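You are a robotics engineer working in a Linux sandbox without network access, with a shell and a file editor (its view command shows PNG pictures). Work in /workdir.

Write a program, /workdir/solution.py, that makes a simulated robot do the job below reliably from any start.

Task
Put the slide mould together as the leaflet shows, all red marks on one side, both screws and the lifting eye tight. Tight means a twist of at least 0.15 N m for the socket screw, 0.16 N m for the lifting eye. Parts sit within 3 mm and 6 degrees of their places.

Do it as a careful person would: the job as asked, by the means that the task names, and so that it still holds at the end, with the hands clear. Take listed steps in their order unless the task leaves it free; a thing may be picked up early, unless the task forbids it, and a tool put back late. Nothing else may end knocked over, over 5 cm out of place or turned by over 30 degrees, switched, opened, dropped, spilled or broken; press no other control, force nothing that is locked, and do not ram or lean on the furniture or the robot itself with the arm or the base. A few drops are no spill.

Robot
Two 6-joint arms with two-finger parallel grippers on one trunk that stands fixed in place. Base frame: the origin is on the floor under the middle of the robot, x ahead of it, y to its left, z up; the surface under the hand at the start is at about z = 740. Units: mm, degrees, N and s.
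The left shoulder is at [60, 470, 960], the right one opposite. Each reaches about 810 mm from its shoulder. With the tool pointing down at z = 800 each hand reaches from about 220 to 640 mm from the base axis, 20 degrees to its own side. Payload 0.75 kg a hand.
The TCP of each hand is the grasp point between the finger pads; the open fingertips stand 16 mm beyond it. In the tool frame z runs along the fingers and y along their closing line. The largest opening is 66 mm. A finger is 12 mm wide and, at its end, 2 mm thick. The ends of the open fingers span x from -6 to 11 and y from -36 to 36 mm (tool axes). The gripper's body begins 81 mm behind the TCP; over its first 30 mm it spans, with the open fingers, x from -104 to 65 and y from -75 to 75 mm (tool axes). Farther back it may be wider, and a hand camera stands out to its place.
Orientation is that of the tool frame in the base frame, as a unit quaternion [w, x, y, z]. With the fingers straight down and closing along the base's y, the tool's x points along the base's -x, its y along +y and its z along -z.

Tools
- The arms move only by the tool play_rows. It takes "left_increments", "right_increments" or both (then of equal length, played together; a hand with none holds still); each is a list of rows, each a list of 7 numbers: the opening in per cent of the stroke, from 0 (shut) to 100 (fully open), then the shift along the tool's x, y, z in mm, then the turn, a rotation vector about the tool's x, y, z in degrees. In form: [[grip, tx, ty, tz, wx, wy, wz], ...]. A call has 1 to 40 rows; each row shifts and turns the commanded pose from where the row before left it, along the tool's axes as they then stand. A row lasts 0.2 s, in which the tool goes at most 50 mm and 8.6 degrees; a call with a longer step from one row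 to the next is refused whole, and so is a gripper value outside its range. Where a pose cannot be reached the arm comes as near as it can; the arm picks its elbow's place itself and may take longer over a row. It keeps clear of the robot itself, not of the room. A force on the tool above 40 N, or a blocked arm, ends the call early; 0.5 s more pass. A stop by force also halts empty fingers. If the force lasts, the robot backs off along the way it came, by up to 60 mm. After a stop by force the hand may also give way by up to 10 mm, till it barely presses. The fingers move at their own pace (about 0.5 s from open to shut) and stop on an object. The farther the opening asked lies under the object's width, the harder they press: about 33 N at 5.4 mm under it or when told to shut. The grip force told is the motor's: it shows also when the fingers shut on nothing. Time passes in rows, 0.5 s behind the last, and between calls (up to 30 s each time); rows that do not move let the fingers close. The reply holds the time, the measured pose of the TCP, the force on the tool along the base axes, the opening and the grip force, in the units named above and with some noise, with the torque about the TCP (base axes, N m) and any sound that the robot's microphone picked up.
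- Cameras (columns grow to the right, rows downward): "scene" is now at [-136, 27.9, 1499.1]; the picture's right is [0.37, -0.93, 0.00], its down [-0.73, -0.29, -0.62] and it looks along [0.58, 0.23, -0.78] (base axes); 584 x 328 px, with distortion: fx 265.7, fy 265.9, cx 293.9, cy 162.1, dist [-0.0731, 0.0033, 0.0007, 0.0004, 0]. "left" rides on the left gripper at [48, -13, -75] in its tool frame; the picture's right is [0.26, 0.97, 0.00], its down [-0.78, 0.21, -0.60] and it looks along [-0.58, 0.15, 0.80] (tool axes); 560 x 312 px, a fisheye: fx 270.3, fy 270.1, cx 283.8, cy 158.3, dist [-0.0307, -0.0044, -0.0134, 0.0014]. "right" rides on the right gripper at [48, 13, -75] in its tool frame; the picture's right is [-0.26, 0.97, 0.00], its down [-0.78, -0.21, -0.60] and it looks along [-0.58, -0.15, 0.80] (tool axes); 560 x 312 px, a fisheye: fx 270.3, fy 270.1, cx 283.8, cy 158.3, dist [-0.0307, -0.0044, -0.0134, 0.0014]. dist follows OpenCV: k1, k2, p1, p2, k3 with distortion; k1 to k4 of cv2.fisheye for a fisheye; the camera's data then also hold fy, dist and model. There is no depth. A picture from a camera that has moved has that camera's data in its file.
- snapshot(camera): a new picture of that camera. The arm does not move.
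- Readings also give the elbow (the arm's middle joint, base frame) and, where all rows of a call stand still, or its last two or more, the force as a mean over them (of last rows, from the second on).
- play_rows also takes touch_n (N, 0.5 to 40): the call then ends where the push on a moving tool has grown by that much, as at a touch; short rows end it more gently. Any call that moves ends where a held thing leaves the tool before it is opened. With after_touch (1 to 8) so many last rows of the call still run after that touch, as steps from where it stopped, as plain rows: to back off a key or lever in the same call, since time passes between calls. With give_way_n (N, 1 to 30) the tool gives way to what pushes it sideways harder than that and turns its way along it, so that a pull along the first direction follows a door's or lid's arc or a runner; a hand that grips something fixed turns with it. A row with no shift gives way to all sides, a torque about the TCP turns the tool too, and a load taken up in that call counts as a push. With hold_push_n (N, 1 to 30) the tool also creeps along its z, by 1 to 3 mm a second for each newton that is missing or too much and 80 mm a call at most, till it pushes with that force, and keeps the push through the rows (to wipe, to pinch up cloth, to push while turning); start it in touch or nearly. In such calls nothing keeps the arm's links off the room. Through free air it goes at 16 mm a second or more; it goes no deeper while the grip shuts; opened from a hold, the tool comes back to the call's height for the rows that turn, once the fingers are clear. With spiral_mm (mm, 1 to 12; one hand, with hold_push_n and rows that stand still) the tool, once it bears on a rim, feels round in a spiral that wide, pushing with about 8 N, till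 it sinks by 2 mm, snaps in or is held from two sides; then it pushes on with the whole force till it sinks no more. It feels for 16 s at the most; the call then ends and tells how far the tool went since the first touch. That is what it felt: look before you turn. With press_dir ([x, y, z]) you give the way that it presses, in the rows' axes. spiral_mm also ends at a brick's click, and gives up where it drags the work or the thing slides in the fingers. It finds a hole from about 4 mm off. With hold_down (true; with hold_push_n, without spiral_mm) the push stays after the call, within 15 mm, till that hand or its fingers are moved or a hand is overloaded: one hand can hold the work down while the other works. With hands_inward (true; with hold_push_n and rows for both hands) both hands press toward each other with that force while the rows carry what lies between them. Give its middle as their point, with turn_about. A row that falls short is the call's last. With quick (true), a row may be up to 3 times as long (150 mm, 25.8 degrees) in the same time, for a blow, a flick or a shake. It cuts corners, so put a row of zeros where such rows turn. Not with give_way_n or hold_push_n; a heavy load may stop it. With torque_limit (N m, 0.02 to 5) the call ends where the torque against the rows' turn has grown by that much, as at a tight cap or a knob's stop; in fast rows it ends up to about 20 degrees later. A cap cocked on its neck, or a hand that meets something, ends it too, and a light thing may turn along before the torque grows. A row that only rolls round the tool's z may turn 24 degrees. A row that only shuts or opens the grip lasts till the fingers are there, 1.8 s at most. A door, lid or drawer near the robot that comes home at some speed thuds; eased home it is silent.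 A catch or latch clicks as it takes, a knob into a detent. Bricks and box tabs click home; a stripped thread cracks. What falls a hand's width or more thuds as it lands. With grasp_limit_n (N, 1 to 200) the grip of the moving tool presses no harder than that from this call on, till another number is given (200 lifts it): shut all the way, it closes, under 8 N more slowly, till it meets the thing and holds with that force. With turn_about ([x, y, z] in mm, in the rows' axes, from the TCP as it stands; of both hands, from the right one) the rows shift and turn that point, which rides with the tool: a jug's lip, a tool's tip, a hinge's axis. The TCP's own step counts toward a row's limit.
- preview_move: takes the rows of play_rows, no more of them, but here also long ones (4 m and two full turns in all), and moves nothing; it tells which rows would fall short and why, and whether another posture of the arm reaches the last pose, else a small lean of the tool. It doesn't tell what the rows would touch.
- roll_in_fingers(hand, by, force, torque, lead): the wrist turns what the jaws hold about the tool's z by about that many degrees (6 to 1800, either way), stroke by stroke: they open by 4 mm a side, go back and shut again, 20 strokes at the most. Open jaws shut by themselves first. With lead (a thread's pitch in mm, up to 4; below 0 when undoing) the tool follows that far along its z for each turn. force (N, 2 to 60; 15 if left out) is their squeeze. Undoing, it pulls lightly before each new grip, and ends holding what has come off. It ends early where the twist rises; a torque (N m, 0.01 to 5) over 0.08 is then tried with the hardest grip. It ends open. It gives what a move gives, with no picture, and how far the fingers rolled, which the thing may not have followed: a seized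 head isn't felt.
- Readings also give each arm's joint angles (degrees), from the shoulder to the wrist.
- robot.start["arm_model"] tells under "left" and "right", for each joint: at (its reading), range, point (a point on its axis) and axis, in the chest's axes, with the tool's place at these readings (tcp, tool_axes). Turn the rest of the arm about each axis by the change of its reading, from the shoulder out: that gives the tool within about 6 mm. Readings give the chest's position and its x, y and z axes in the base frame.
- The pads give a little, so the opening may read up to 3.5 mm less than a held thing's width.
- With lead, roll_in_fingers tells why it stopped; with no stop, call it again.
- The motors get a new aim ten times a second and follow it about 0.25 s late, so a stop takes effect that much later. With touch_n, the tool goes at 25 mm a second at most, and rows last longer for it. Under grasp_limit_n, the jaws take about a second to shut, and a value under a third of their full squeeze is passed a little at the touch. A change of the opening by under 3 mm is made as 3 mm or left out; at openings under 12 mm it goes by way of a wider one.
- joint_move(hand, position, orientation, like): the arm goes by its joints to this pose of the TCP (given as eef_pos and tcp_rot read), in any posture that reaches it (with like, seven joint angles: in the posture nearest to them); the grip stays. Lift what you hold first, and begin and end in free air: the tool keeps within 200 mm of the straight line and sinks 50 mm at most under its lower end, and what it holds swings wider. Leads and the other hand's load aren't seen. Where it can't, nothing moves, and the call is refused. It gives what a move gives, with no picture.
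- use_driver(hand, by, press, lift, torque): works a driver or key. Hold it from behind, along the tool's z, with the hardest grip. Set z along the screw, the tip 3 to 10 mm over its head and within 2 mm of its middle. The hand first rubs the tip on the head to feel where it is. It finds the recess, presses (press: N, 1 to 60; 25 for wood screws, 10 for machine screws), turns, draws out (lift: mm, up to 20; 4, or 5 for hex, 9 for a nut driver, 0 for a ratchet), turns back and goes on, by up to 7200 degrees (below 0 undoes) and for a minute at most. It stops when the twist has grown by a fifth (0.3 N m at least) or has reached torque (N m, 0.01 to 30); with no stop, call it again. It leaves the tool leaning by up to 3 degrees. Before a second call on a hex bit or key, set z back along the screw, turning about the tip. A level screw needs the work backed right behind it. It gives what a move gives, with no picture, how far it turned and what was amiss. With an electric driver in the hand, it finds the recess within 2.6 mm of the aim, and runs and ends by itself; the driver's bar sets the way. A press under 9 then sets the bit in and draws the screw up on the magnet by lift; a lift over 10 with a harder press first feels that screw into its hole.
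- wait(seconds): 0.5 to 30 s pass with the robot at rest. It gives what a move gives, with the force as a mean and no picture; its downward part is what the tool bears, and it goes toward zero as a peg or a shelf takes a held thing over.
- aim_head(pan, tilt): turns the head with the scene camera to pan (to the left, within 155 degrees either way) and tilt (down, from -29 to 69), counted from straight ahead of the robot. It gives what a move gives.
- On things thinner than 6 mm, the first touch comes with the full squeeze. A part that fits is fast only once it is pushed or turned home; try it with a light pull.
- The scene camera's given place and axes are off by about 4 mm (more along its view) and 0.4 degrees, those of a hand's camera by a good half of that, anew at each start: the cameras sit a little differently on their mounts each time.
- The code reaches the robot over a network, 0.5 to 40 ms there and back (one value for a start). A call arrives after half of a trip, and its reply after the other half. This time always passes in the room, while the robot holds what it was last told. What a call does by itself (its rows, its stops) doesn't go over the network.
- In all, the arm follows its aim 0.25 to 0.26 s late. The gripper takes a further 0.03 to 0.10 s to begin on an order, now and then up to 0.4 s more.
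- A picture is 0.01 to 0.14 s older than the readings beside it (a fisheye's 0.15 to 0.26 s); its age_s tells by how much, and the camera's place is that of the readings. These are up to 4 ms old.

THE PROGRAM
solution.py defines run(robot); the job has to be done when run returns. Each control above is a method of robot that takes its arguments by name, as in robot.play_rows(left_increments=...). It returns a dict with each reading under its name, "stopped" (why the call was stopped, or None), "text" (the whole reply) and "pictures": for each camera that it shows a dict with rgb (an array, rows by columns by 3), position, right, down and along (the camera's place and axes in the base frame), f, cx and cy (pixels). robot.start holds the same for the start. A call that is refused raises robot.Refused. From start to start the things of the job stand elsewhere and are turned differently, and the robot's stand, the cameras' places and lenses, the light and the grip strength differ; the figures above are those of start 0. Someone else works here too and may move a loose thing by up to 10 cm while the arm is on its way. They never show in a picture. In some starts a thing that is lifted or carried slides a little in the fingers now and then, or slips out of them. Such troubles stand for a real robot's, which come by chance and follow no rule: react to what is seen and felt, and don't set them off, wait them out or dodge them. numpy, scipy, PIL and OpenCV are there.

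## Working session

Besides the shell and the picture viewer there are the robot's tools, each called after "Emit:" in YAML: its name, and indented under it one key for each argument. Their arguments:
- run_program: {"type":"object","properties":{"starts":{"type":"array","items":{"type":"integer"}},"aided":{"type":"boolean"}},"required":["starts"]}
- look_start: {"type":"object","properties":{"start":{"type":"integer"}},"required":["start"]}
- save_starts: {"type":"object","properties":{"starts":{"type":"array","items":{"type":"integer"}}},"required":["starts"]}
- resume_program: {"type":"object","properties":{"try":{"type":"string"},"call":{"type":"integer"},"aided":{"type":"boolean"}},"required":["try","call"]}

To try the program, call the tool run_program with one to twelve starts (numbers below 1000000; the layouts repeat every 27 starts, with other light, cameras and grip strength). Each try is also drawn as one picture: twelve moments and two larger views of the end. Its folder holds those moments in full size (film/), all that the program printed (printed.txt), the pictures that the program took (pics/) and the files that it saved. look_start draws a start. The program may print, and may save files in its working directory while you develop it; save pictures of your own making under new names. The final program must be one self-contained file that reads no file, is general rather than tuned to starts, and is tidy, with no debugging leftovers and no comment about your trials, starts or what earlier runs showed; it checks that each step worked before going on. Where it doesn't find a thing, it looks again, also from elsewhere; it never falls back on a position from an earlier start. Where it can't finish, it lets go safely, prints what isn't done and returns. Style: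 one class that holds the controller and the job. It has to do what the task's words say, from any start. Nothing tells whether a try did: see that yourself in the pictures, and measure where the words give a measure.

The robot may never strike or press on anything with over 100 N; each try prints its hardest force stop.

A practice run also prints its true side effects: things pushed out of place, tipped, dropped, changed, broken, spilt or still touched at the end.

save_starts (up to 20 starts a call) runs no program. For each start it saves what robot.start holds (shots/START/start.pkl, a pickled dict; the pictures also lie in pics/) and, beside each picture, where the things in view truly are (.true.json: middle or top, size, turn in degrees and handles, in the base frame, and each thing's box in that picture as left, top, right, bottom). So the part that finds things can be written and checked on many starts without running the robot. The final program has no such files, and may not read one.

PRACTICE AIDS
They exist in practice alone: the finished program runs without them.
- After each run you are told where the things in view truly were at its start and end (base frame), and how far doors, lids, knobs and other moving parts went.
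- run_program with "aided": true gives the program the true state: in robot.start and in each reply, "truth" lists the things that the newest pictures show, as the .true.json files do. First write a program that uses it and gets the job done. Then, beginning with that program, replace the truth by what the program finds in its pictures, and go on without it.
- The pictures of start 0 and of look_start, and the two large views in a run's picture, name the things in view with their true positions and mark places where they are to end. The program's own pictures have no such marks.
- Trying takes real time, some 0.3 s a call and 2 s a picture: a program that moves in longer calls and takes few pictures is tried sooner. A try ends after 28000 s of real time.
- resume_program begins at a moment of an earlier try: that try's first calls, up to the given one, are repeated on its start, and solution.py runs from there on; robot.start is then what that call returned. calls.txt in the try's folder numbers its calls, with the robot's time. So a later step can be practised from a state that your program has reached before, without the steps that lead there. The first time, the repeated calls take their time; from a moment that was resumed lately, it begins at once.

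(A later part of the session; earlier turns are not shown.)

```bash
cd /workdir; tail -c +28900 src/f_job.py | head -c 21000
```

```text
core, pose=found.pose @ inverse(origin) @ start, seen=found.seen, slid=bool(best))
            if best.score > (0.88 if part.name == 'washer' or arm.bumped else 0.7):
                break
        self.note_hold(bare, arm, best)  #D
        seen = best.score > (0.62 if part.name == 'washer' else part.kind.sure) and sum(best.seen) >= 8
        if seen:
            arm.hold = best.pose
            if best.slid or part.kind.large:
                arm.gripped = best.pose
        view.screens[1:] = [new_body(part.shape, inverse(arm.mount) @ arm.hold)]
        return seen

    # ------------------------------------------------------------ getting to know the place

    def survey(self):
        """Finds the large things, and what else is in the way, in a picture from the head."""
        for arm in self.arms:
            self.park(arm)
        view = self.scene = new_view(self.call('snapshot', camera='scene')['pictures']['scene'])
        large = [thing for thing in self.things[:5] if thing.on is None]
        if self.calibrated:
            steady = [body for thing in large if thing.pose is not None for body in [thing] + self.riders(thing)]
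            found = fit(view, steady, view.pose, (6, 6, 8, 0.5, 0.5, 0.5), 12)
            view.pose = view.pose @ inverse(found.pose) @ view.pose
            self.log('scene camera', found.scores)  #D
        for thing in large:
            if thing.pose is not None and self.measure(view, thing, thing.pose, 3).score > 0.55:
                continue
            thing.last = thing.last if thing.pose is None else thing.pose
            best = self.guesses(view, thing, TABLE_AREA)[0]
            if best.score > 0.45 and not best.on:
                self.settle(thing, best.pose)
        self.chart()

    def chart(self):
        """Notes what the head's last picture shows besides the table and the known things."""
        wide, self.clutter = table_map(self.scene, self.standing())
        if not self.ready:
            self.offside, self.wall = wide, back_wall(wide)

    def first_sight(self, view, thing):
        """Finds a large thing in a picture from a hand whose place is as yet some degrees and centimetres off."""
        best = None
        for pose in spot(view, self.marks(thing, 0), new_ground(square(thing.pose[:3, 3], 45)),
                         yaw_of(thing.pose) + np.arange(-9, 10, 3), 3, 2):
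            ray = view.pose[:3, 3] - pose[:3, 3]
            for height in (0, -14, 14):
                found = self.measure(view, thing, shifted(pose, ray / ray[2] * height), 10)
                again = self.measure(view, thing, found.pose, 10) if found.score < 0.75 else found
                best = max([found, again] + [best] * bool(best), key=lambda guess: guess.score)
                if best.score > 0.75:
                    return best
        return best

    def calibrate_arms(self):
        """Looks at the large things from several sides with each hand, to learn where the arms truly point."""
        sightings = []
        for arm in self.arms:
            self.look(arm)
            own = []
            for name, tilt, roll in SURVEY[arm.name] + [(name, tilt - 10, roll + 35) for name, tilt, roll in SURVEY[arm.name]]:
                thing = self.thing(name)
                if thing.pose is None or len(own) == 6:
                    continue
                tilts = tilt + np.array([0, 10, -10, 20, -20, 30, 40])
                try:
                    view = self.look_at([arm], lambda arm: viewpoints(arm, thing.pose[:3, 3], 260, tilts, [roll], 885), [thing])
                except RuntimeError:
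                    continue
                found = self.first_sight(view, thing)
                self.note_fit('first', view, thing, found)  #D
                if found.score > 0.62:
                    own.append(new_sighting(arm, self.joints(arm), view, thing, found))
            if len(own) < 3:
                raise RuntimeError(f'the {arm.name} hand sees too little to find its bearings')
            sightings += own
        guesses = {thing.name: thing.pose for thing in self.standing()}
        while True:
            places, misfits = calibrate(self.arms, sightings, guesses)
            self.log('misfits', misfits)  #D
            if misfits.max() < 2.5 or len(sightings) <= 8:
                break
            sightings.pop(misfits.argmax())
        for name, pose in places.items():
            self.settle(self.thing(name), pose)
        self.calibrated = True
        self.note_calibration()  #D

    def confirm(self, part, pose):
        """Looks closely, from two sides, at a place on the table where a part may lie; tells whether it does."""
        kind, found = part.kind, []
        for rolls in ((0, 80, -80), (-70, 70, 130, -130, 20)):
            point = middle_of(part, pose)
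            try:
                view = self.look_over(self.arms, new_body(part.shape, pose), point, 250 if kind.large else 190, rolls)
            except RuntimeError:
                break
            likely = [guess for guess in self.guesses(view, part, square(point, 20 if found else 35), 4)
                      if guess.score > kind.sure + (-0.08 if found else 0.03) and credible(kind, guess, kind.plain)]
            if not likely or found and np.linalg.norm(middle_of(part, likely[0].pose) - point) > 12:
                return False
            found.append((likely[0].score - angle_between(view.pose[:3, 3] - point, Z) / 150, likely[0]))
            pose = likely[0].pose
        if found:
            self.adopt(part, max(found, key=lambda pair: pair[0])[1])
        return bool(found)

    def locate(self, part):
        """Looks for a part where it last was, from the head, and else all over the table. Tells whether it is found."""
        tried, rolls = [], np.roll((0, 80, -80), part.searches)

        def follow(view, area, most):
            for guess in self.guesses(view, part, area, 10):
                point = middle_of(part, guess.pose)
                near = min(np.linalg.norm((point - arm.root[:3, 3])[:2]) for arm in self.arms) < 770
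                inside = point[1] < self.area[3] and (point[0] > TRUNK_FRONT + 18 or guess.score > 0.65) or part.kind.large
                fresh = all(np.linalg.norm(point - other) > 25 or guess.score > score + 0.15 for other, score in tried)
                likely = guess.score > max(0.55 - guess.colour, 0.28 * (view.fisheye or bool(guess.on)))
                if most and near and inside and fresh and likely and credible(part.kind, guess, part.kind.plain / 2):
                    tried.append((point, guess.score))
                    most -= 1
                    if self.confirm(part, guess.pose):
                        return True
            return False

        def search(point, distance):
            try:
                view = self.look_over(self.arms, new_body(SHAPES['insert'], frame(point)), point, distance, rolls)
            except RuntimeError:
                return False
            return follow(view, square(point, distance / 2), 2)

        if part.last is None:
            return follow(self.scene, self.area, 5) or any(search(point, 340) for point in SWEEP)
        last = np.r_[part.last[:2, 3], TABLE]
        tops = [carry(thing.pose, (x, 0, max([22] + [rider.place[2, 3] for rider in self.riders(thing)])))
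                for thing in (self.base, self.rack) for x in (-65, 65) if thing.pose is not None and not part.kind.large]
        tops, sweep = (sorted(points, key=lambda point: np.linalg.norm(point - last)) for points in (tops, SWEEP))
        return (search(last, 300) or any(search(point, 190) for point in tops if np.linalg.norm(point - last) < 160)
                or follow(self.scene, self.area, 5) or any(search(point, 340) for point in sweep))

    def find(self, thing):
        """Finds a lost thing: in a place into which it may have dropped, or else on the table."""
        def distance(home):
            return np.linalg.norm((home.on.pose @ home.place - thing.last)[:2, 3])

        if thing.searches < 3:
            for home in sorted((home for home in thing.homes if distance(home) < 120), key=distance):
                self.lodge(thing, home)
                if self.inspect(thing):
                    return
                thing.on = thing.seat = thing.pose = None
            self.survey()
        if thing.pose is None and (thing.searches == 3 or not self.locate(thing)):
            thing.searches = min(3, thing.searches + 1)
            raise RuntimeError(f'the {thing.name} is nowhere to be seen')
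        thing.searches = 0
        self.chart()

    # ------------------------------------------------------------ taking and putting

    def plan(self, part, seat):
        """The next hop of a part on its way to its seat. Where the way is risky, more places on the table are tried."""
        kind, room = part.kind, self.room(part)
        goal = self.base.pose @ seat.place
        on_rib = part.name == 'washer' and part.on is self.rack and part.place[2, 3] > self.rack.kind.decks[0] + 4
        routes = []
        for spacing in (30, 10):
            stations = [new_station(spins_of(part.pose, spacing // 2) if kind.round else [part.pose], part.seat)]
            stations += stations_for(kind, part.pose, self.arms, room, spacing)
            if part.name == 'eye':
                stations += [new_station([pose], EYE_STAND) for pose in spins_of(self.base.pose @ EYE_STAND.place)]
            stations.append(new_station(spins_of(goal, spacing // 2) if seat.spins else [goal], seat))
            routes += [route for route in best_routes(kind, self.arms, room, stations) if (route.grasp.short > 0) == on_rib]
            if any(route.cost < RISKY for route in routes):
                break
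        if not routes:
            raise RuntimeError(f'there is no way to take the {part.name} to its place')
        route = min(routes, key=lambda route: route.cost + 12 * part.tried.count((route.arm.name, route.number)))
        self.note_route(part, route)  #D
        return route

    def come_down(self, arm, part, grasp, tool):
        """Lowers the open fingers round a part, and does it again if they come to rest too far off."""
        for again in range(3):
            if again:
                self.line(arm, raised(self.tool(arm), 14), 5, free=False)
            self.line(arm, raised(tool, -3.5 * grasp.resting), 6, free=not grasp.resting)
            if grasp.resting and (self.tool(arm) - tool)[2, 3] < -1.5:
                self.sink(arm, tool[2, 3] - 7)
            error = (self.tool(arm) - tool)[:3, 3]
            self.log('  at grasp', error)  #D
            level = part.kind.large or (error[2] < 5.5 if grasp.resting else -1.8 < error[2] < 2.2)
            if level and abs(error @ unit(tool[:3, 0] * (1, 1, 0))) < 2.5:
                break
        if error[2] > (5.5 if grasp.resting else 3.5):
            raise RuntimeError(f'the fingers did not get down to the {part.name}')
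        if grasp.resting and part.name != 'washer':
            self.sync(arm)
            self.sink(arm, self.tool(arm)[2, 3] - 2)

    def take(self, part, route):
        """Picks a part up. Gives False if it has been moved, so that the plan no longer holds."""
        arm, grasp = route.arm, route.grasp
        spin, planned = inverse(part.pose) @ route.start, route.start @ grasp.pose
        top = carry(route.start, part.kind.points)[:, 2].max()
        clear = max(25, top - carry(planned, TIPS)[:, 2].min() + 9)
        arm.opening = grasp.opening
        backs = [(90, 0, -95), (60, 0, -130), (0, 0, -100)] if part.kind.large else [(0, 0, -HOVER), (30, 0, -HOVER - 20)]
        offers = [moved(planned, (*back, 0, 0, 0)) for back in backs] + [raised(planned, HOVER + 25), raised(planned, 150)]
        offers += viewpoints(arm, middle_of(part), 220 if part.kind.large else 150, (0, 20, -20, 40), (0, 80, -80))
        offers = [offer for offer in offers if angle_between(carry(offer, arm.mount[:3, 3]) - middle_of(part), Z) < 58]
        part.tried.append((arm.name, route.number))
        before, view = part.pose, self.look_at([arm], lambda arm: offers, [part])
        close = self.keep_up_with(view, arm, part.on or part)
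        if part.on and not (close and self.sight(view, part)) and not self.inspect(part):
            self.uproot(part)
            raise RuntimeError(f'the {part.name} is not where it was')
        if part.kind.round and abs(before[2, 2]) > 0.9:
            spin = flat(0, 0, 0, yaw_of(inverse(part.pose) @ route.start))
        tool = part.pose @ spin @ grasp.pose
        if np.linalg.norm(tool[:3, 3] - planned[:3, 3]) > 12 or np.linalg.norm(step_between(planned, tool)[3:]) > 10:
            part.tried.clear()
            return False
        if np.linalg.norm((self.tool(arm) - tool)[:2, 3]) > 12 or np.linalg.norm(step_between(self.tool(arm), tool)[3:]) > 12:
            self.travel(arm, raised(tool, max(clear, min(70, 0.8 * (self.tool(arm) - tool)[2, 3]))))
        self.line(arm, raised(tool, clear), 10)
        view = self.look(arm)
        seen = self.track(view, part.on or part, widely=False) and (not part.on or self.sight(view, part))
        if not seen and close and len(part.tried) < 2:
            return False
        self.seize(part, route, part.pose @ spin)
        part.tried.clear()
        return True

    def seize(self, part, route, pose):
        """Shuts the fingers on the part under them, lifts it, and sees how it hangs."""
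        arm, grasp = route.arm, route.grasp
        self.come_down(arm, part, grasp, pose @ grasp.pose)
        width = self.pinch(arm) if grasp.resting and part.name == 'washer' else self.grip(arm, 0)
        self.log('  shut', width, 'of', grasp.width)  #D
        if not (-2.5 if part.name == 'insert' else -4) < width - grasp.width < 2.5:
            self.grip(arm, grasp.opening)
            raise RuntimeError(f'the fingers did not close on the {part.name} as they should')
        meant = raised(pose @ grasp.pose, (self.tool(arm) - pose @ grasp.pose)[2, 3] * grasp.resting)
        offset = carry(inverse(self.tool(arm)) @ meant, grasp.middle) - grasp.middle
        arm.hold = arm.gripped = frame(offset * (1, 0, 1)) @ inverse(grasp.held)
        arm.part, arm.route, arm.grasp, arm.bumped = part, route, grasp, False
        height, on_table = lift_from(part.seat), part.on is None
        self.uproot(part)
        part.stuck, part.felt, part.turned = False, False, 0.0
        arm.load = load_of(part.kind, arm.hold)
        if part.kind.mass > 0.5 and on_table:
            self.draw_in(arm)
        foot = self.tool(arm)
        self.rise(arm, height)
        self.check_grip(arm)
        if not self.weigh_up(self.look(arm), arm) and part.kind.large:
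            arm.load = None
            self.line(arm, foot, 4, free=False)
            self.grip(arm, grasp.opening)
            self.miss(arm)

    def draw_in(self, arm):
        """Slides a gripped part over the table to where the shoulder can lift it."""
        tool = self.tool(arm)
        shift = best_slide(arm, self.room(), tool)
        self.log('  strain', strain(arm, tool, arm.load), 'slide', shift)  #D
        if shift.any():
            load, arm.load = arm.load, None
            try:
                self.line(arm, shifted(tool, shift), 6, free=False)
            finally:
                arm.load = load if arm.part else None
            self.log('  slid', (self.tool(arm) - tool)[:3, 3], strain(arm, self.tool(arm), load))  #D

    def check_grip(self, arm):
        if self.reading(arm, 'opening') < 0.4 * arm.grasp.width:
            self.miss(arm)

    def let_go(self, arm, pose, seat=None):
        """Opens the fingers on a part that has come to rest at a pose, and rises clear of it."""
        part, grasp = arm.part, arm.grasp
        top = carry(pose, part.kind.points)[:, 2].max() - carry(self.tool(arm), TIPS)[:, 2].min()
        arm.part = arm.load = None
        if seat:
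            self.lodge(part, Record(on=self.base, place=inverse(self.base.pose) @ pose, seat=seat))
        else:
            self.settle(part, pose)
        self.grip(arm, grasp.width + 4 if seat and seat.tight else grasp.opening)
        self.rise(arm, max(45, top + 15))

    def set_down(self, arm, pose):
        """Puts the held part on the table."""
        tool = raised(pose @ inverse(arm.hold), arm.grasp.short)
        self.travel(arm, raised(tool, 30))
        self.check_grip(arm)
        self.line(arm, raised(tool, 12), 8)
        arm.load = None
        tall = carry(tool, TIPS)[:, 2].min() > TABLE + 12 and not arm.part.kind.large
        for depth in (-3, -7, -11, -15) if tall else [0.5 if arm.grasp.short else -1.5]:
            self.line(arm, raised(tool, depth), 4, free=False)
            if (self.tool(arm) - tool)[2, 3] > depth + 2:
                break
        shift = (self.tool(arm) @ arm.hold - pose)[:3, 3]
        self.log('  set down', shift)  #D
        self.let_go(arm, shifted(pose, shift * (1, 1, 0)))

    def lay_down(self, arm):
        """Lowers the held part till it rests on whatever is under it, and lets go."""
        tool, arm.load = self.tool(arm), None
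        height = headroom(self.room().near, tool @ arm.hold, arm.part.kind.points)
        self.line(arm, raised(tool, -height - 3), 5, free=False, touch_n=8)
        self.let_go(arm, self.tool(arm) @ arm.hold)

    def line_up(self, arm, seat, place):
        """Brings the held part just over its seat, by sight. Gives the pose that it is to come to."""
        part = arm.part
        above = raised(self.base.pose @ place @ inverse(arm.hold), seat.entry + 18)
        ahead, aside = unit(above[:3, 0] * (1, 1, 0)), unit(above[:3, 1] * (1, 1, 0))
        steps = [100 * ahead, 110 * aside, -110 * aside, 70 * ahead + 70 * aside, 70 * ahead - 70 * aside]
        offers = [shifted(above, step + 12 * Z) for step in steps]
        if not part.name.endswith('plate'):
            offers = [above, raised(above, 15), raised(above, 35), shifted(above, 40 * ahead + 30 * Z)]
        if strain(arm, above, arm.load) > LIFTABLE - 0.5:
            lowest = max(solve(arm, raised(above, 12))[0][1], self.joints(arm)[1] + arm.zeros[1]) + 0.3
            offers = [raised(offer, height) for height in (0, 25, 50, 75) for offer in offers + [shifted(above, -110 * ahead)]]
            offers = [offer for offer in offers if solve(arm, within_reach(arm, offer))[0][1] < lowest]
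        before = self.base.pose
        view = self.look_at([arm], lambda arm: offers, [self.base] + self.riders(self.base))
        self.check_grip(arm)
        self.weigh_up(view, arm)
        close = self.keep_up_with(view, arm, self.base)
        goal = self.base.pose @ place
        if not close or np.linalg.norm((self.base.pose - before)[:2, 3]) > 15:
            if not np.isfinite(grasp_costs(arm, self.room(), goal[None], arm.grasp, seat, True)[0]):
                raise RuntimeError('the base has been moved')
            self.travel(arm, raised(goal @ inverse(arm.hold), seat.entry + 30))
            self.track(self.look(arm), self.base, widely=False)
            goal = self.base.pose @ place
        if np.linalg.norm((self.tool(arm) @ arm.hold - goal)[:2, 3]) > 12:
            self.line(arm, raised(goal @ inverse(arm.hold), seat.entry + 30), 12)
            self.line(arm, raised(goal @ inverse(arm.hold), seat.entry + 14), 8)
            self.weigh_up(self.look(arm), arm)
        return goal

    def close_in(self, arm, tool, within):
        """Comes down to a pose in free air, and again with a corrected aim till it is within so many mm sideways.

        Every joint takes a run-up, so that its friction acts the same way each time."""
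        end, top = joint_path(arm, [tool, raised(tool, 9)])
        way = np.where(end < top, -1, 1) * np.maximum(np.abs(end - top), RUN_UP)
        self.line(arm, pose_at(arm, end - way), 8)
        end, light = end - arm.zeros, strain(arm, tool, arm.load) < LIFTABLE - 0.3
        aim = end - lag_at(arm, end, way)
        for again in range(4 if light else 1):
            if light:
                self.steer(arm, end - way - lag_at(arm, end, -way))
            self.steer(arm, aim)
            self.log('  closing in', (self.tool(arm) - tool)[:3, 3])  #D
            if np.linalg.norm((self.tool(arm) - tool)[:3, 3] * (1, 1, 0.3)) < within + 0.1 * again:
                break
            aim = aim + (end - self.joints(arm)).clip(-1, 1) * (0.7 if again else 1)

    def bear_down(self, arm, tool):
        """Goes down to a pose at which a heavy part rests, so that the arm no longer carries it."""
        load, arm.load = arm.load, None
        try:
            self.line(arm, raised(tool, -2.5), 3, free=False)
        finally:
            arm.load = load if arm.part else None

    def rock_in(self, arm, goal, tool):
        """Lowers the core, and shifts it about till both of its tabs drop into their notches. Tells whether they did."""
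        self.bear_down(arm, tool)
        for shift in ROCKING:
            gap = (self.t
```

```bash
cd /workdir; tail -c +49850 src/f_job.py
```

```text
   for shift in ROCKING:
            gap = (self.tool(arm) - tool)[2, 3]
            self.log('  lowered to', 0, (self.tool(arm) - tool)[:3, 3], self.reading(arm, 'ft_force'))  #D
            if gap < 2.2:
                break
            aside = shifted(tool, goal[:3, :3] @ shift)
            self.sync(arm)
            self.line(arm, raised(aside, gap + 1), 2.5, free=False)
            self.bear_down(arm, aside)
        return (self.tool(arm) - tool)[2, 3] < 2.2

    def lower(self, arm, seat, goal, searching):
        """Lowers the held part into its seat; tells whether it got there. searching: it feels for the way at the rim."""
        part, tool, last = arm.part, goal @ inverse(arm.hold), max(seat.short, arm.grasp.short)
        if solve(arm, tool)[1] < 1:
            raise RuntimeError(f'the {part.name} cannot be put in as it now hangs')
        if not seat.entry:
            self.close_in(arm, raised(tool, last + 1.3), 0.5)
            self.sink(arm, tool[2, 3] + arm.grasp.short - 1.5)
            return True
        self.close_in(arm, raised(tool, seat.entry + 3), 1.0 if part.kind.large else 0.5)
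        self.log('  over seat', step_between(goal, self.tool(arm) @ arm.hold))  #D
        arm.bumped, lag = True, self.joints(arm) - arm.aim
        if part.name == 'core':
            return self.rock_in(arm, goal, tool)
        for depth in [*np.arange(seat.entry - 7, last + 2, -10), last]:
            at_rim = (self.tool(arm) - tool)[2, 3] > seat.entry - 2
            if not depth and part.kind.large:
                self.bear_down(arm, tool)
            elif lag is None:
                self.line(arm, raised(tool, depth or -2.5), 3, free=False)
            else:
                self.sink(arm, tool[2, 3] + min(depth or -2, seat.entry - 6), lag)
            self.log('  lowered to', depth, (self.tool(arm) - tool)[:3, 3], self.reading(arm, 'ft_force'))  #D
            limit = min(depth + min(3.5, 0.4 * seat.entry), seat.entry - 2.2)
            if (self.tool(arm) - tool)[2, 3] > limit and (searching or not at_rim):
                self.seek(arm, 8)
                lag = None
            gap = (self.tool(arm) - tool)[:3, 3]
            self.log('  then', gap)  #D
            if gap[2] > limit or np.hypot(*gap[:2]) > 6:
                return part.name.endswith('plate') and gap[2] < seat.entry - 9
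            if gap[2] < last + 1:
                break
            tool = shifted(tool, gap * (1, 1, 0))
        return part.name != 'eye' or self.stands(arm, goal)

    def stands(self, arm, goal):
        """Looks whether the held part is upright in its hole, and has not just given way in the fingers."""
        self.weigh_up(self.look(arm), arm)
        pose = self.tool(arm) @ arm.hold
        gap = (pose - goal)[:3, 3]
        self.log('  stands', gap, angle_between(pose[:3, 2], Z))  #D
        return angle_between(pose[:3, 2], Z) < 7 and np.hypot(*gap[:2]) < 5 and gap[2] < 3

    def washers_under(self, seat):
        return [thing for thing in self.things
                if thing.name == 'washer' and thing.goal and seat.thread and (thing.goal.place == seat.place)[:2].all()]

    def put_in(self, arm, seat, pose):
        """Puts the held part into a seat on the base. The eye gets its first turn there, so that it stands."""
        part, place = arm.part, inverse(self.base.pose) @ pose
        part.homes.append(Record(on=self.base, place=place, seat=seat))
        for count, peck in enumerate([None] * 3 if part.kind.large else PECKS + [None] * 2):
            for washer in self.washers_under(seat) if count and count % 2 == 0 else []:
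                washer.done = False
                self.finish(washer)
                if not washer.done:
                    raise RuntimeError('the washer has been pushed aside')
            if seat.spins and solve(arm, self.base.pose @ place @ inverse(arm.hold))[1] < 6:
                places = spins_of(place)
                tools = self.base.pose @ places @ inverse(arm.hold)
                place = places[tool_costs(arm, self.room(), tools, arm.grasp.snug, lift_from(seat), seat.tight).argmin()]
            goal = self.line_up(arm, seat, place)
            aside = turn(Z * heading(self.tool(arm)[:3, 0])) @ (*(peck or (0, 0)), 0)
            if self.lower(arm, seat, shifted(goal, aside), searching=peck is None):
                break
            self.rise(arm, max(15, seat.entry + 18 - (self.tool(arm) @ arm.hold - goal)[2, 3]))
        else:
            raise RuntimeError(f'the {part.name} does not go in')
        if seat.thread and part.name == 'eye':
            start = self.tool(arm)
            foot = (goal[:3, 3] + carry(start, arm.hold[:3, 3])) / 2
            self.glide(arm, first_stroke(arm, self.room(), raised(start, -2), foot), free=False)
            part.turned = -turn_of(self.tool(arm) @ inverse(start))[2] % 360
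            self.log('  first stroke', part.turned, (self.tool(arm) @ arm.hold - goal)[:3, 3])  #D
            goal = goal @ flat(0, 0, 0, -part.turned)
        part.felt = True
        self.let_go(arm, goal, seat)

    # ------------------------------------------------------------ tightening, pressing and checking

    def feel_along(self, arm, path, strokes):
        """Turns what the fingers hold step by step, till it stays behind and so forces them apart.

        Gives how far it did that, and the least opening."""
        least = self.reading(arm, 'opening')
        for aim in self.ahead_of_lag(arm, path)[0]:
            self.steer(arm, aim)
            opening = self.reading(arm, 'opening')
            least = max(min(least, opening), strokes.narrowest)
            self.note_feel(arm)  #D
            if opening - least > strokes.forced or arm.aim is not aim:
                break
        return opening - least, least

    def tighten(self, part):
        """Turns a screw or the eye, which stands in its thread, stroke by stroke. Tells whether it got tight.

        It is tight when its flats force the jaws apart, which takes well over the twist that is asked for."""
        seat, room, eye = part.seat, self.room(part), part.name == 'eye'
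        foot = carry(self.base.pose, seat.place[:3, 3])
        plans = [plan for plan in (strokes_at(arm, room, foot, eye) for arm in self.arms) if plan]
        if not plans:
            raise RuntimeError(f'there is no room to turn the {part.name}')
        strokes = min(plans, key=lambda plan: plan.cost)
        arm, facing, shift, sag = strokes.arm, heading(part.pose[:3, 1]), np.zeros(3), 0.0
        self.log('STROKES', arm.name, strokes.cost, strokes.lean, len(strokes.poses))  #D

        def next_stroke():
            poses = [shifted(pose, shift + Z * max(0, strokes.fall - part.turned / 360 * PITCH)) for pose in strokes.poses]
            askew = [abs((heading(pose[:3, 1]) - facing + 90) % 180 - 90) * eye for pose in poses[:max(1, len(poses) - 2)]]
            return poses[next((index for index, angle in enumerate(askew) if angle < 5.5), int(np.argmin(askew))):]

        def drawn_from(pose):
            """How far the shut fingers are from a pose, along their closing line and in height."""
            error, across = (self.tool(arm) - pose)[:3, 3], unit(pose[:3, 1] * (1, 1, 0))
            return (error @ across * across + error * Z).clip(-3, 3)

        arm.opening = strokes.opening + 6
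        self.travel(arm, raised(next_stroke()[0], 40))
        if not self.track(self.look(arm), self.base, widely=False):
            self.keep_up_with(self.look(arm), arm, self.base)
            raise RuntimeError('the base has been moved')
        shift = (carry(self.base.pose, seat.place[:3, 3]) - foot) * (1, 1, 0)
        self.line(arm, next_stroke()[0], 6, free=False)
        full, stop, proofs, misses = 360 * seat.thread / PITCH, None, 0, 0
        for _ in range(int(2 * full / (10 * len(strokes.poses))) + 8):
            poses = next_stroke()
            aims = [raised(pose, -sag) for pose in poses]
            self.grip(arm, strokes.opening)
            self.glide(arm, way_back(arm, self.tool(arm), aims), free=False)
            width = self.grip(arm, 0)
            start, errors, forced = self.joints(arm), [drawn_from(poses[0])], 0.0
            if not -4 < width - strokes.width < 4:
                misses, shift = misses + 1, shift - Z
                if misses > 3 or eye:
                    raise RuntimeError(f'the fingers lost the {part.name} while turning it')
            elif stop and eye or part.turned > strokes.loose * full:
                forced, least = self.feel_along(arm, joint_path(arm, aims[1:]), strokes)
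                if not eye and least > 11.3 and part.turned > full + 300:
                    shift[2] = min(2, shift[2] + 0.6)
            else:
                stop = self.glide(arm, joint_path(arm, aims[1:]), free=False, **({'torque_limit': 0.3} if eye else {}))
            angle = sweep_of(arm, start, self.joints(arm))
            part.turned += angle
            facing = heading(self.tool(arm)[:3, 1]) + 3.5 * max(0, self.reading(arm, 'opening') - width) * eye
            part.place = seat.place @ flat(0, 0, -min(seat.thread, part.turned / 360 * PITCH), facing - 90 - yaw_of(self.base.pose))
            self.settle(self.base, self.base.pose)
            error = np.mean(errors + [drawn_from(poses[-1])] * (angle > 10 * len(poses) - 15), 0)
            shift, sag = shift + 0.7 * error * (1, 1, 0), np.clip(sag + 0.6 * error[2], -4, 4)
            self.note_stroke(arm, part, part.turned, angle, width, stop, poses, forced, error, shift, sag)  #D
            proofs += forced > strokes.forced
            if proofs == strokes.proofs:
                break
        self.grip(arm, strokes.opening)
        self.rise(arm, 45)
        return proofs == strokes.proofs

    def press(self, part):
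        """Pushes a part down with the tips of the shut fingers. Gives how far over its seat it is felt to be then."""
        home = self.base.pose @ part.seat.place
        tools = np.array([pose @ new_grasp((0, 0, 0), 0, lean, 0, 0, depth=0).pose
                          for lean in (0, -15, 15, -30, 30) for pose in spins_of(frame(carry(home, part.kind.crown)))])
        room, offers = self.room(part), []
        for arm in self.arms:
            turns = np.array([np.linalg.norm(step_between(self.tool(arm), tool)[3:]) for tool in tools])
            costs = tool_costs(arm, room, raised_all(tools, 2), finger_points(0), 30)
            costs += turns / 60 + 8 * (1 + tools[:, 2, 2]) + 2 * arm.parked
            offers.append((costs.min(), arm, tools[costs.argmin()]))
        cost, arm, tool = min(offers, key=lambda offer: offer[0])
        height = (part.pose - home)[2, 3]
        if np.isfinite(cost):
            arm.opening = 0
            self.travel(arm, raised(tool, max(0, height) + 25))
            self.line(arm, raised(tool, max(0, height) + 10), 5)
            self.line(arm, raised(tool, -12), 3, free=False)
            self.log('  pressed', (self.tool(arm) - tool)[:3, 3], self.reading(arm, 'ft_force'))  #D
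            height = (self.tool(arm) - tool)[2, 3]
            self.line(arm, raised(tool, height + 10), 4, free=False)
            self.line(arm, raised(tool, height + 45), 10)
            arm.opening = 40
        return height

    def finish(self, part):
        """Sees to it that a part in its seat is home there and tight; else it is stuck, and has to be put in anew."""
        def height():
            if not self.inspect(part):
                self.uproot(part)
                raise RuntimeError(f'the {part.name} is not in its place')
            ends = part.kind.points if part.kind.large else [(0, 0, 0)]
            return (carry(part.place, ends) - carry(seat.place, ends))[:, 2].max() - 0.7 * part.kind.large

        seat, felt, part.felt = part.seat, part.felt, False
        gap = 0.0 if felt and seat.thread else height()
        off = step_between(seat.place, part.place)
        if seat.thread:
            tight = gap < 4 and self.tighten(part)
            gap = 0.0 if tight and part.turned / 360 * PITCH > 0.8 * seat.thread else height() + seat.thread
            part.done = tight and gap < 2
            part.stuck = gap > 2 and (part.turned < 360 or not tight)
        else:
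            askew = np.hypot(*off[:2]) > 1.8 if part.name == 'washer' else abs(off[1]) + 1.54 * abs(off[5]) > 2.3
            if part.name in ('washer', 'core') and askew:
                gap = np.inf
            elif part.name != 'washer' and (gap > 2 or part.name.endswith('plug')):
                gap = min(self.press(part), height())
            part.done = gap < 2.5 or part.name == 'washer' and not askew
            part.stuck = not part.done
        if part.done:
            part.place = seat.place @ flat(0, 0, -seat.thread, yaw_of(part.place) * seat.spins)
            self.settle(self.base, self.base.pose)
        self.note_done(part, gap)  #D

    # ------------------------------------------------------------ the whole job

    def hop(self, part):
        """Takes a part one hop toward its goal; tells whether it is seen to be home there."""
        seat, route = part.goal, next((arm.route for arm in self.arms if arm.part is part), None)
        if not route:
            for thing in [self.base] + [home.on for home in part.homes] + [part.on, part]:
                if thing and thing.pose is None:
                    self.find(thing)
            if part.seat is not seat or part.stuck:
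                if part.kind.mass > 0.5:
                    self.survey()
                route = self.plan(part, seat)
                for washer in self.washers_under(seat) if route.seat and part.seat is not seat else []:
                    washer.done = False
                    self.persist(self.hop, washer)
                if not self.take(part, route):
                    return False
        if route and route.seat:
            self.put_in(route.arm, route.seat, route.end)
        elif route:
            self.set_down(route.arm, route.end)
        if part.seat is seat:
            self.finish(part)
        return part.done

    def put_aside(self, arm):
        """Puts the held part on the table, where there is room and strength for that."""
        kind, room = arm.part.kind, self.room()
        if headroom(room.near, self.tool(arm) @ arm.hold, kind.points) < 15:
            self.rise(arm, 20)
        tool, out = self.tool(arm), distance_from(arm.root[:3, 3])
        least = out(tool[None, :3, 3])[0] - 30 if strain(arm, tool, arm.load) > LIFTABLE + 0.3 else 0
        stations = table_stations(kind, room, kind.rests, [distance_from(tool[:3, 3])])
        if carry(arm.route.start, kind.points)[:, 2].min() < TABLE + 2 and kind.large:
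            stations.append(new_station([arm.route.start], cost=4))
        offers = [(cost + station.cost, pose) for station in stations if out(station.poses[:1, :3, 3])[0] > least
                  for cost, pose in zip(grasp_costs(arm, room, station.poses, arm.grasp, None, True), station.poses)]
        cost, pose = min(offers, key=lambda offer: offer[0], default=(np.inf, None))
        if np.isfinite(cost):
            self.set_down(arm, pose)

    def recover(self):
        """After a mishap, empties the hands if that can be done well, and lifts them clear."""
        for arm in self.arms:
            if arm.part:
                arm.load = load_of(arm.part.kind, arm.hold)
                self.check_grip(arm)
                self.put_aside(arm)
            elif not arm.parked and clearance(arm, self.room(), self.tool(arm)[None], bulk(arm))[0] < 45:
                self.grip(arm, max(arm.opening, min(STROKE, self.reading(arm, 'opening') + 6)))
                self.rise(arm, 50)

    def persist(self, step, *details):
        """Repeats a step, with a recovery after each mishap, till it tells that it is done."""
        trouble = None
        for _ in range(TRIES):
            try:
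                if trouble:
                    self.recover()
                trouble = None
                if step(*details):
                    return
            except (RuntimeError, self.robot.Refused) as error:
                trouble = error
                self.log('TROUBLE', trouble)  #D
        raise RuntimeError(trouble or 'a part could not be put in its place')

    def assemble(self, name, seat):
        """Brings the nearest part of that name into its seat, by as many hops and tries as it takes."""
        def remoteness(part):
            return min(np.linalg.norm((part.pose - arm.root)[:2, 3]) for arm in self.arms) if part.pose is not None else 999

        part = min((thing for thing in self.things if thing.name == name and not thing.done), key=remoteness)
        part.goal = seat
        self.persist(self.hop, part)

    def fetch_early(self, part):
        """Moves a part to a free place if it lies on another, or if the grown mould would bar the way to it.

        Tells whether all is well."""
        if part.pose is None and part.last is None:
            return True
        if part.pose is None:
            self.find(part)
        kind, left = part.kind, self.arms[0].root[:3, 3]
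        top = new_body(SHAPES['top plate'], self.base.pose @ dict(STEPS)['top plate'].place)
        rooms = self.room(part), new_room(self.standing(part) + [top], self.wall, self.clutter)
        places = table_stations(kind, rooms[1], kind.rests[:1], [distance_from(left, least=430)])
        places = [pose for place in places if place.cost < 2 for pose in place.poses]
        if not places:
            return True
        stations = [new_station(spins_of(part.pose) if kind.round else [part.pose]), new_station(places)]
        now, later = (min(best_routes(kind, self.arms, room, stations), key=lambda route: route.cost, default=None)
                      for room in rooms)
        if not now or later and later.cost < now.cost + 12 and not part.on:
            return True
        self.note_route(part, now)  #D
        if self.take(part, now):
            self.set_down(now.arm, now.end)
        return False

    def get_ready(self):
        self.call('aim_head', pan=5, tilt=55)
        self.survey()
        self.calibrate_arms()
        self.survey()
        leftmost = max(carry(thing.pose, thing.kind.points)[:, 1].max() for thing in self.standing())
        self.area = (*TABLE_AREA[:3], leftmost - 20)
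        found = [self.locate(thing) for thing in self.things[:8] if thing.pose is None]
        self.chart()
        if all(found):
            self.offside |= cv2.dilate(self.clutter.astype(np.uint8), disc(8)) > 0
        self.ready = True
        self.note_world()  #D
        for name in ('bush', 'eye'):
            self.persist(self.fetch_early, self.thing(name))

    def leave_off(self):
        """Lets go of whatever is held, and takes both hands clear."""
        for attempt in range(4):
            try:
                for arm in self.arms:
                    if arm.part and attempt:
                        self.lay_down(arm)
                self.recover()
                if not any(arm.part for arm in self.arms):
                    for arm in self.arms:
                        self.park(arm)
                    return
            except (RuntimeError, self.robot.Refused) as trouble:
                print(f'While taking the hands clear: {trouble}.')

    def run(self):
        steps = list(STEPS)
        try:
            self.get_ready()
            while steps:
                self.assemble(*steps[0])
                steps.pop(0)
            print('The mould is put together.')
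        except (RuntimeError, self.robot.Refused) as trouble:
            print(f'Stopped: {trouble}. Not done: {", ".join(name for name, _ in steps)}.')
        self.leave_off()


def run(robot):
    MouldJob(robot).run()
```

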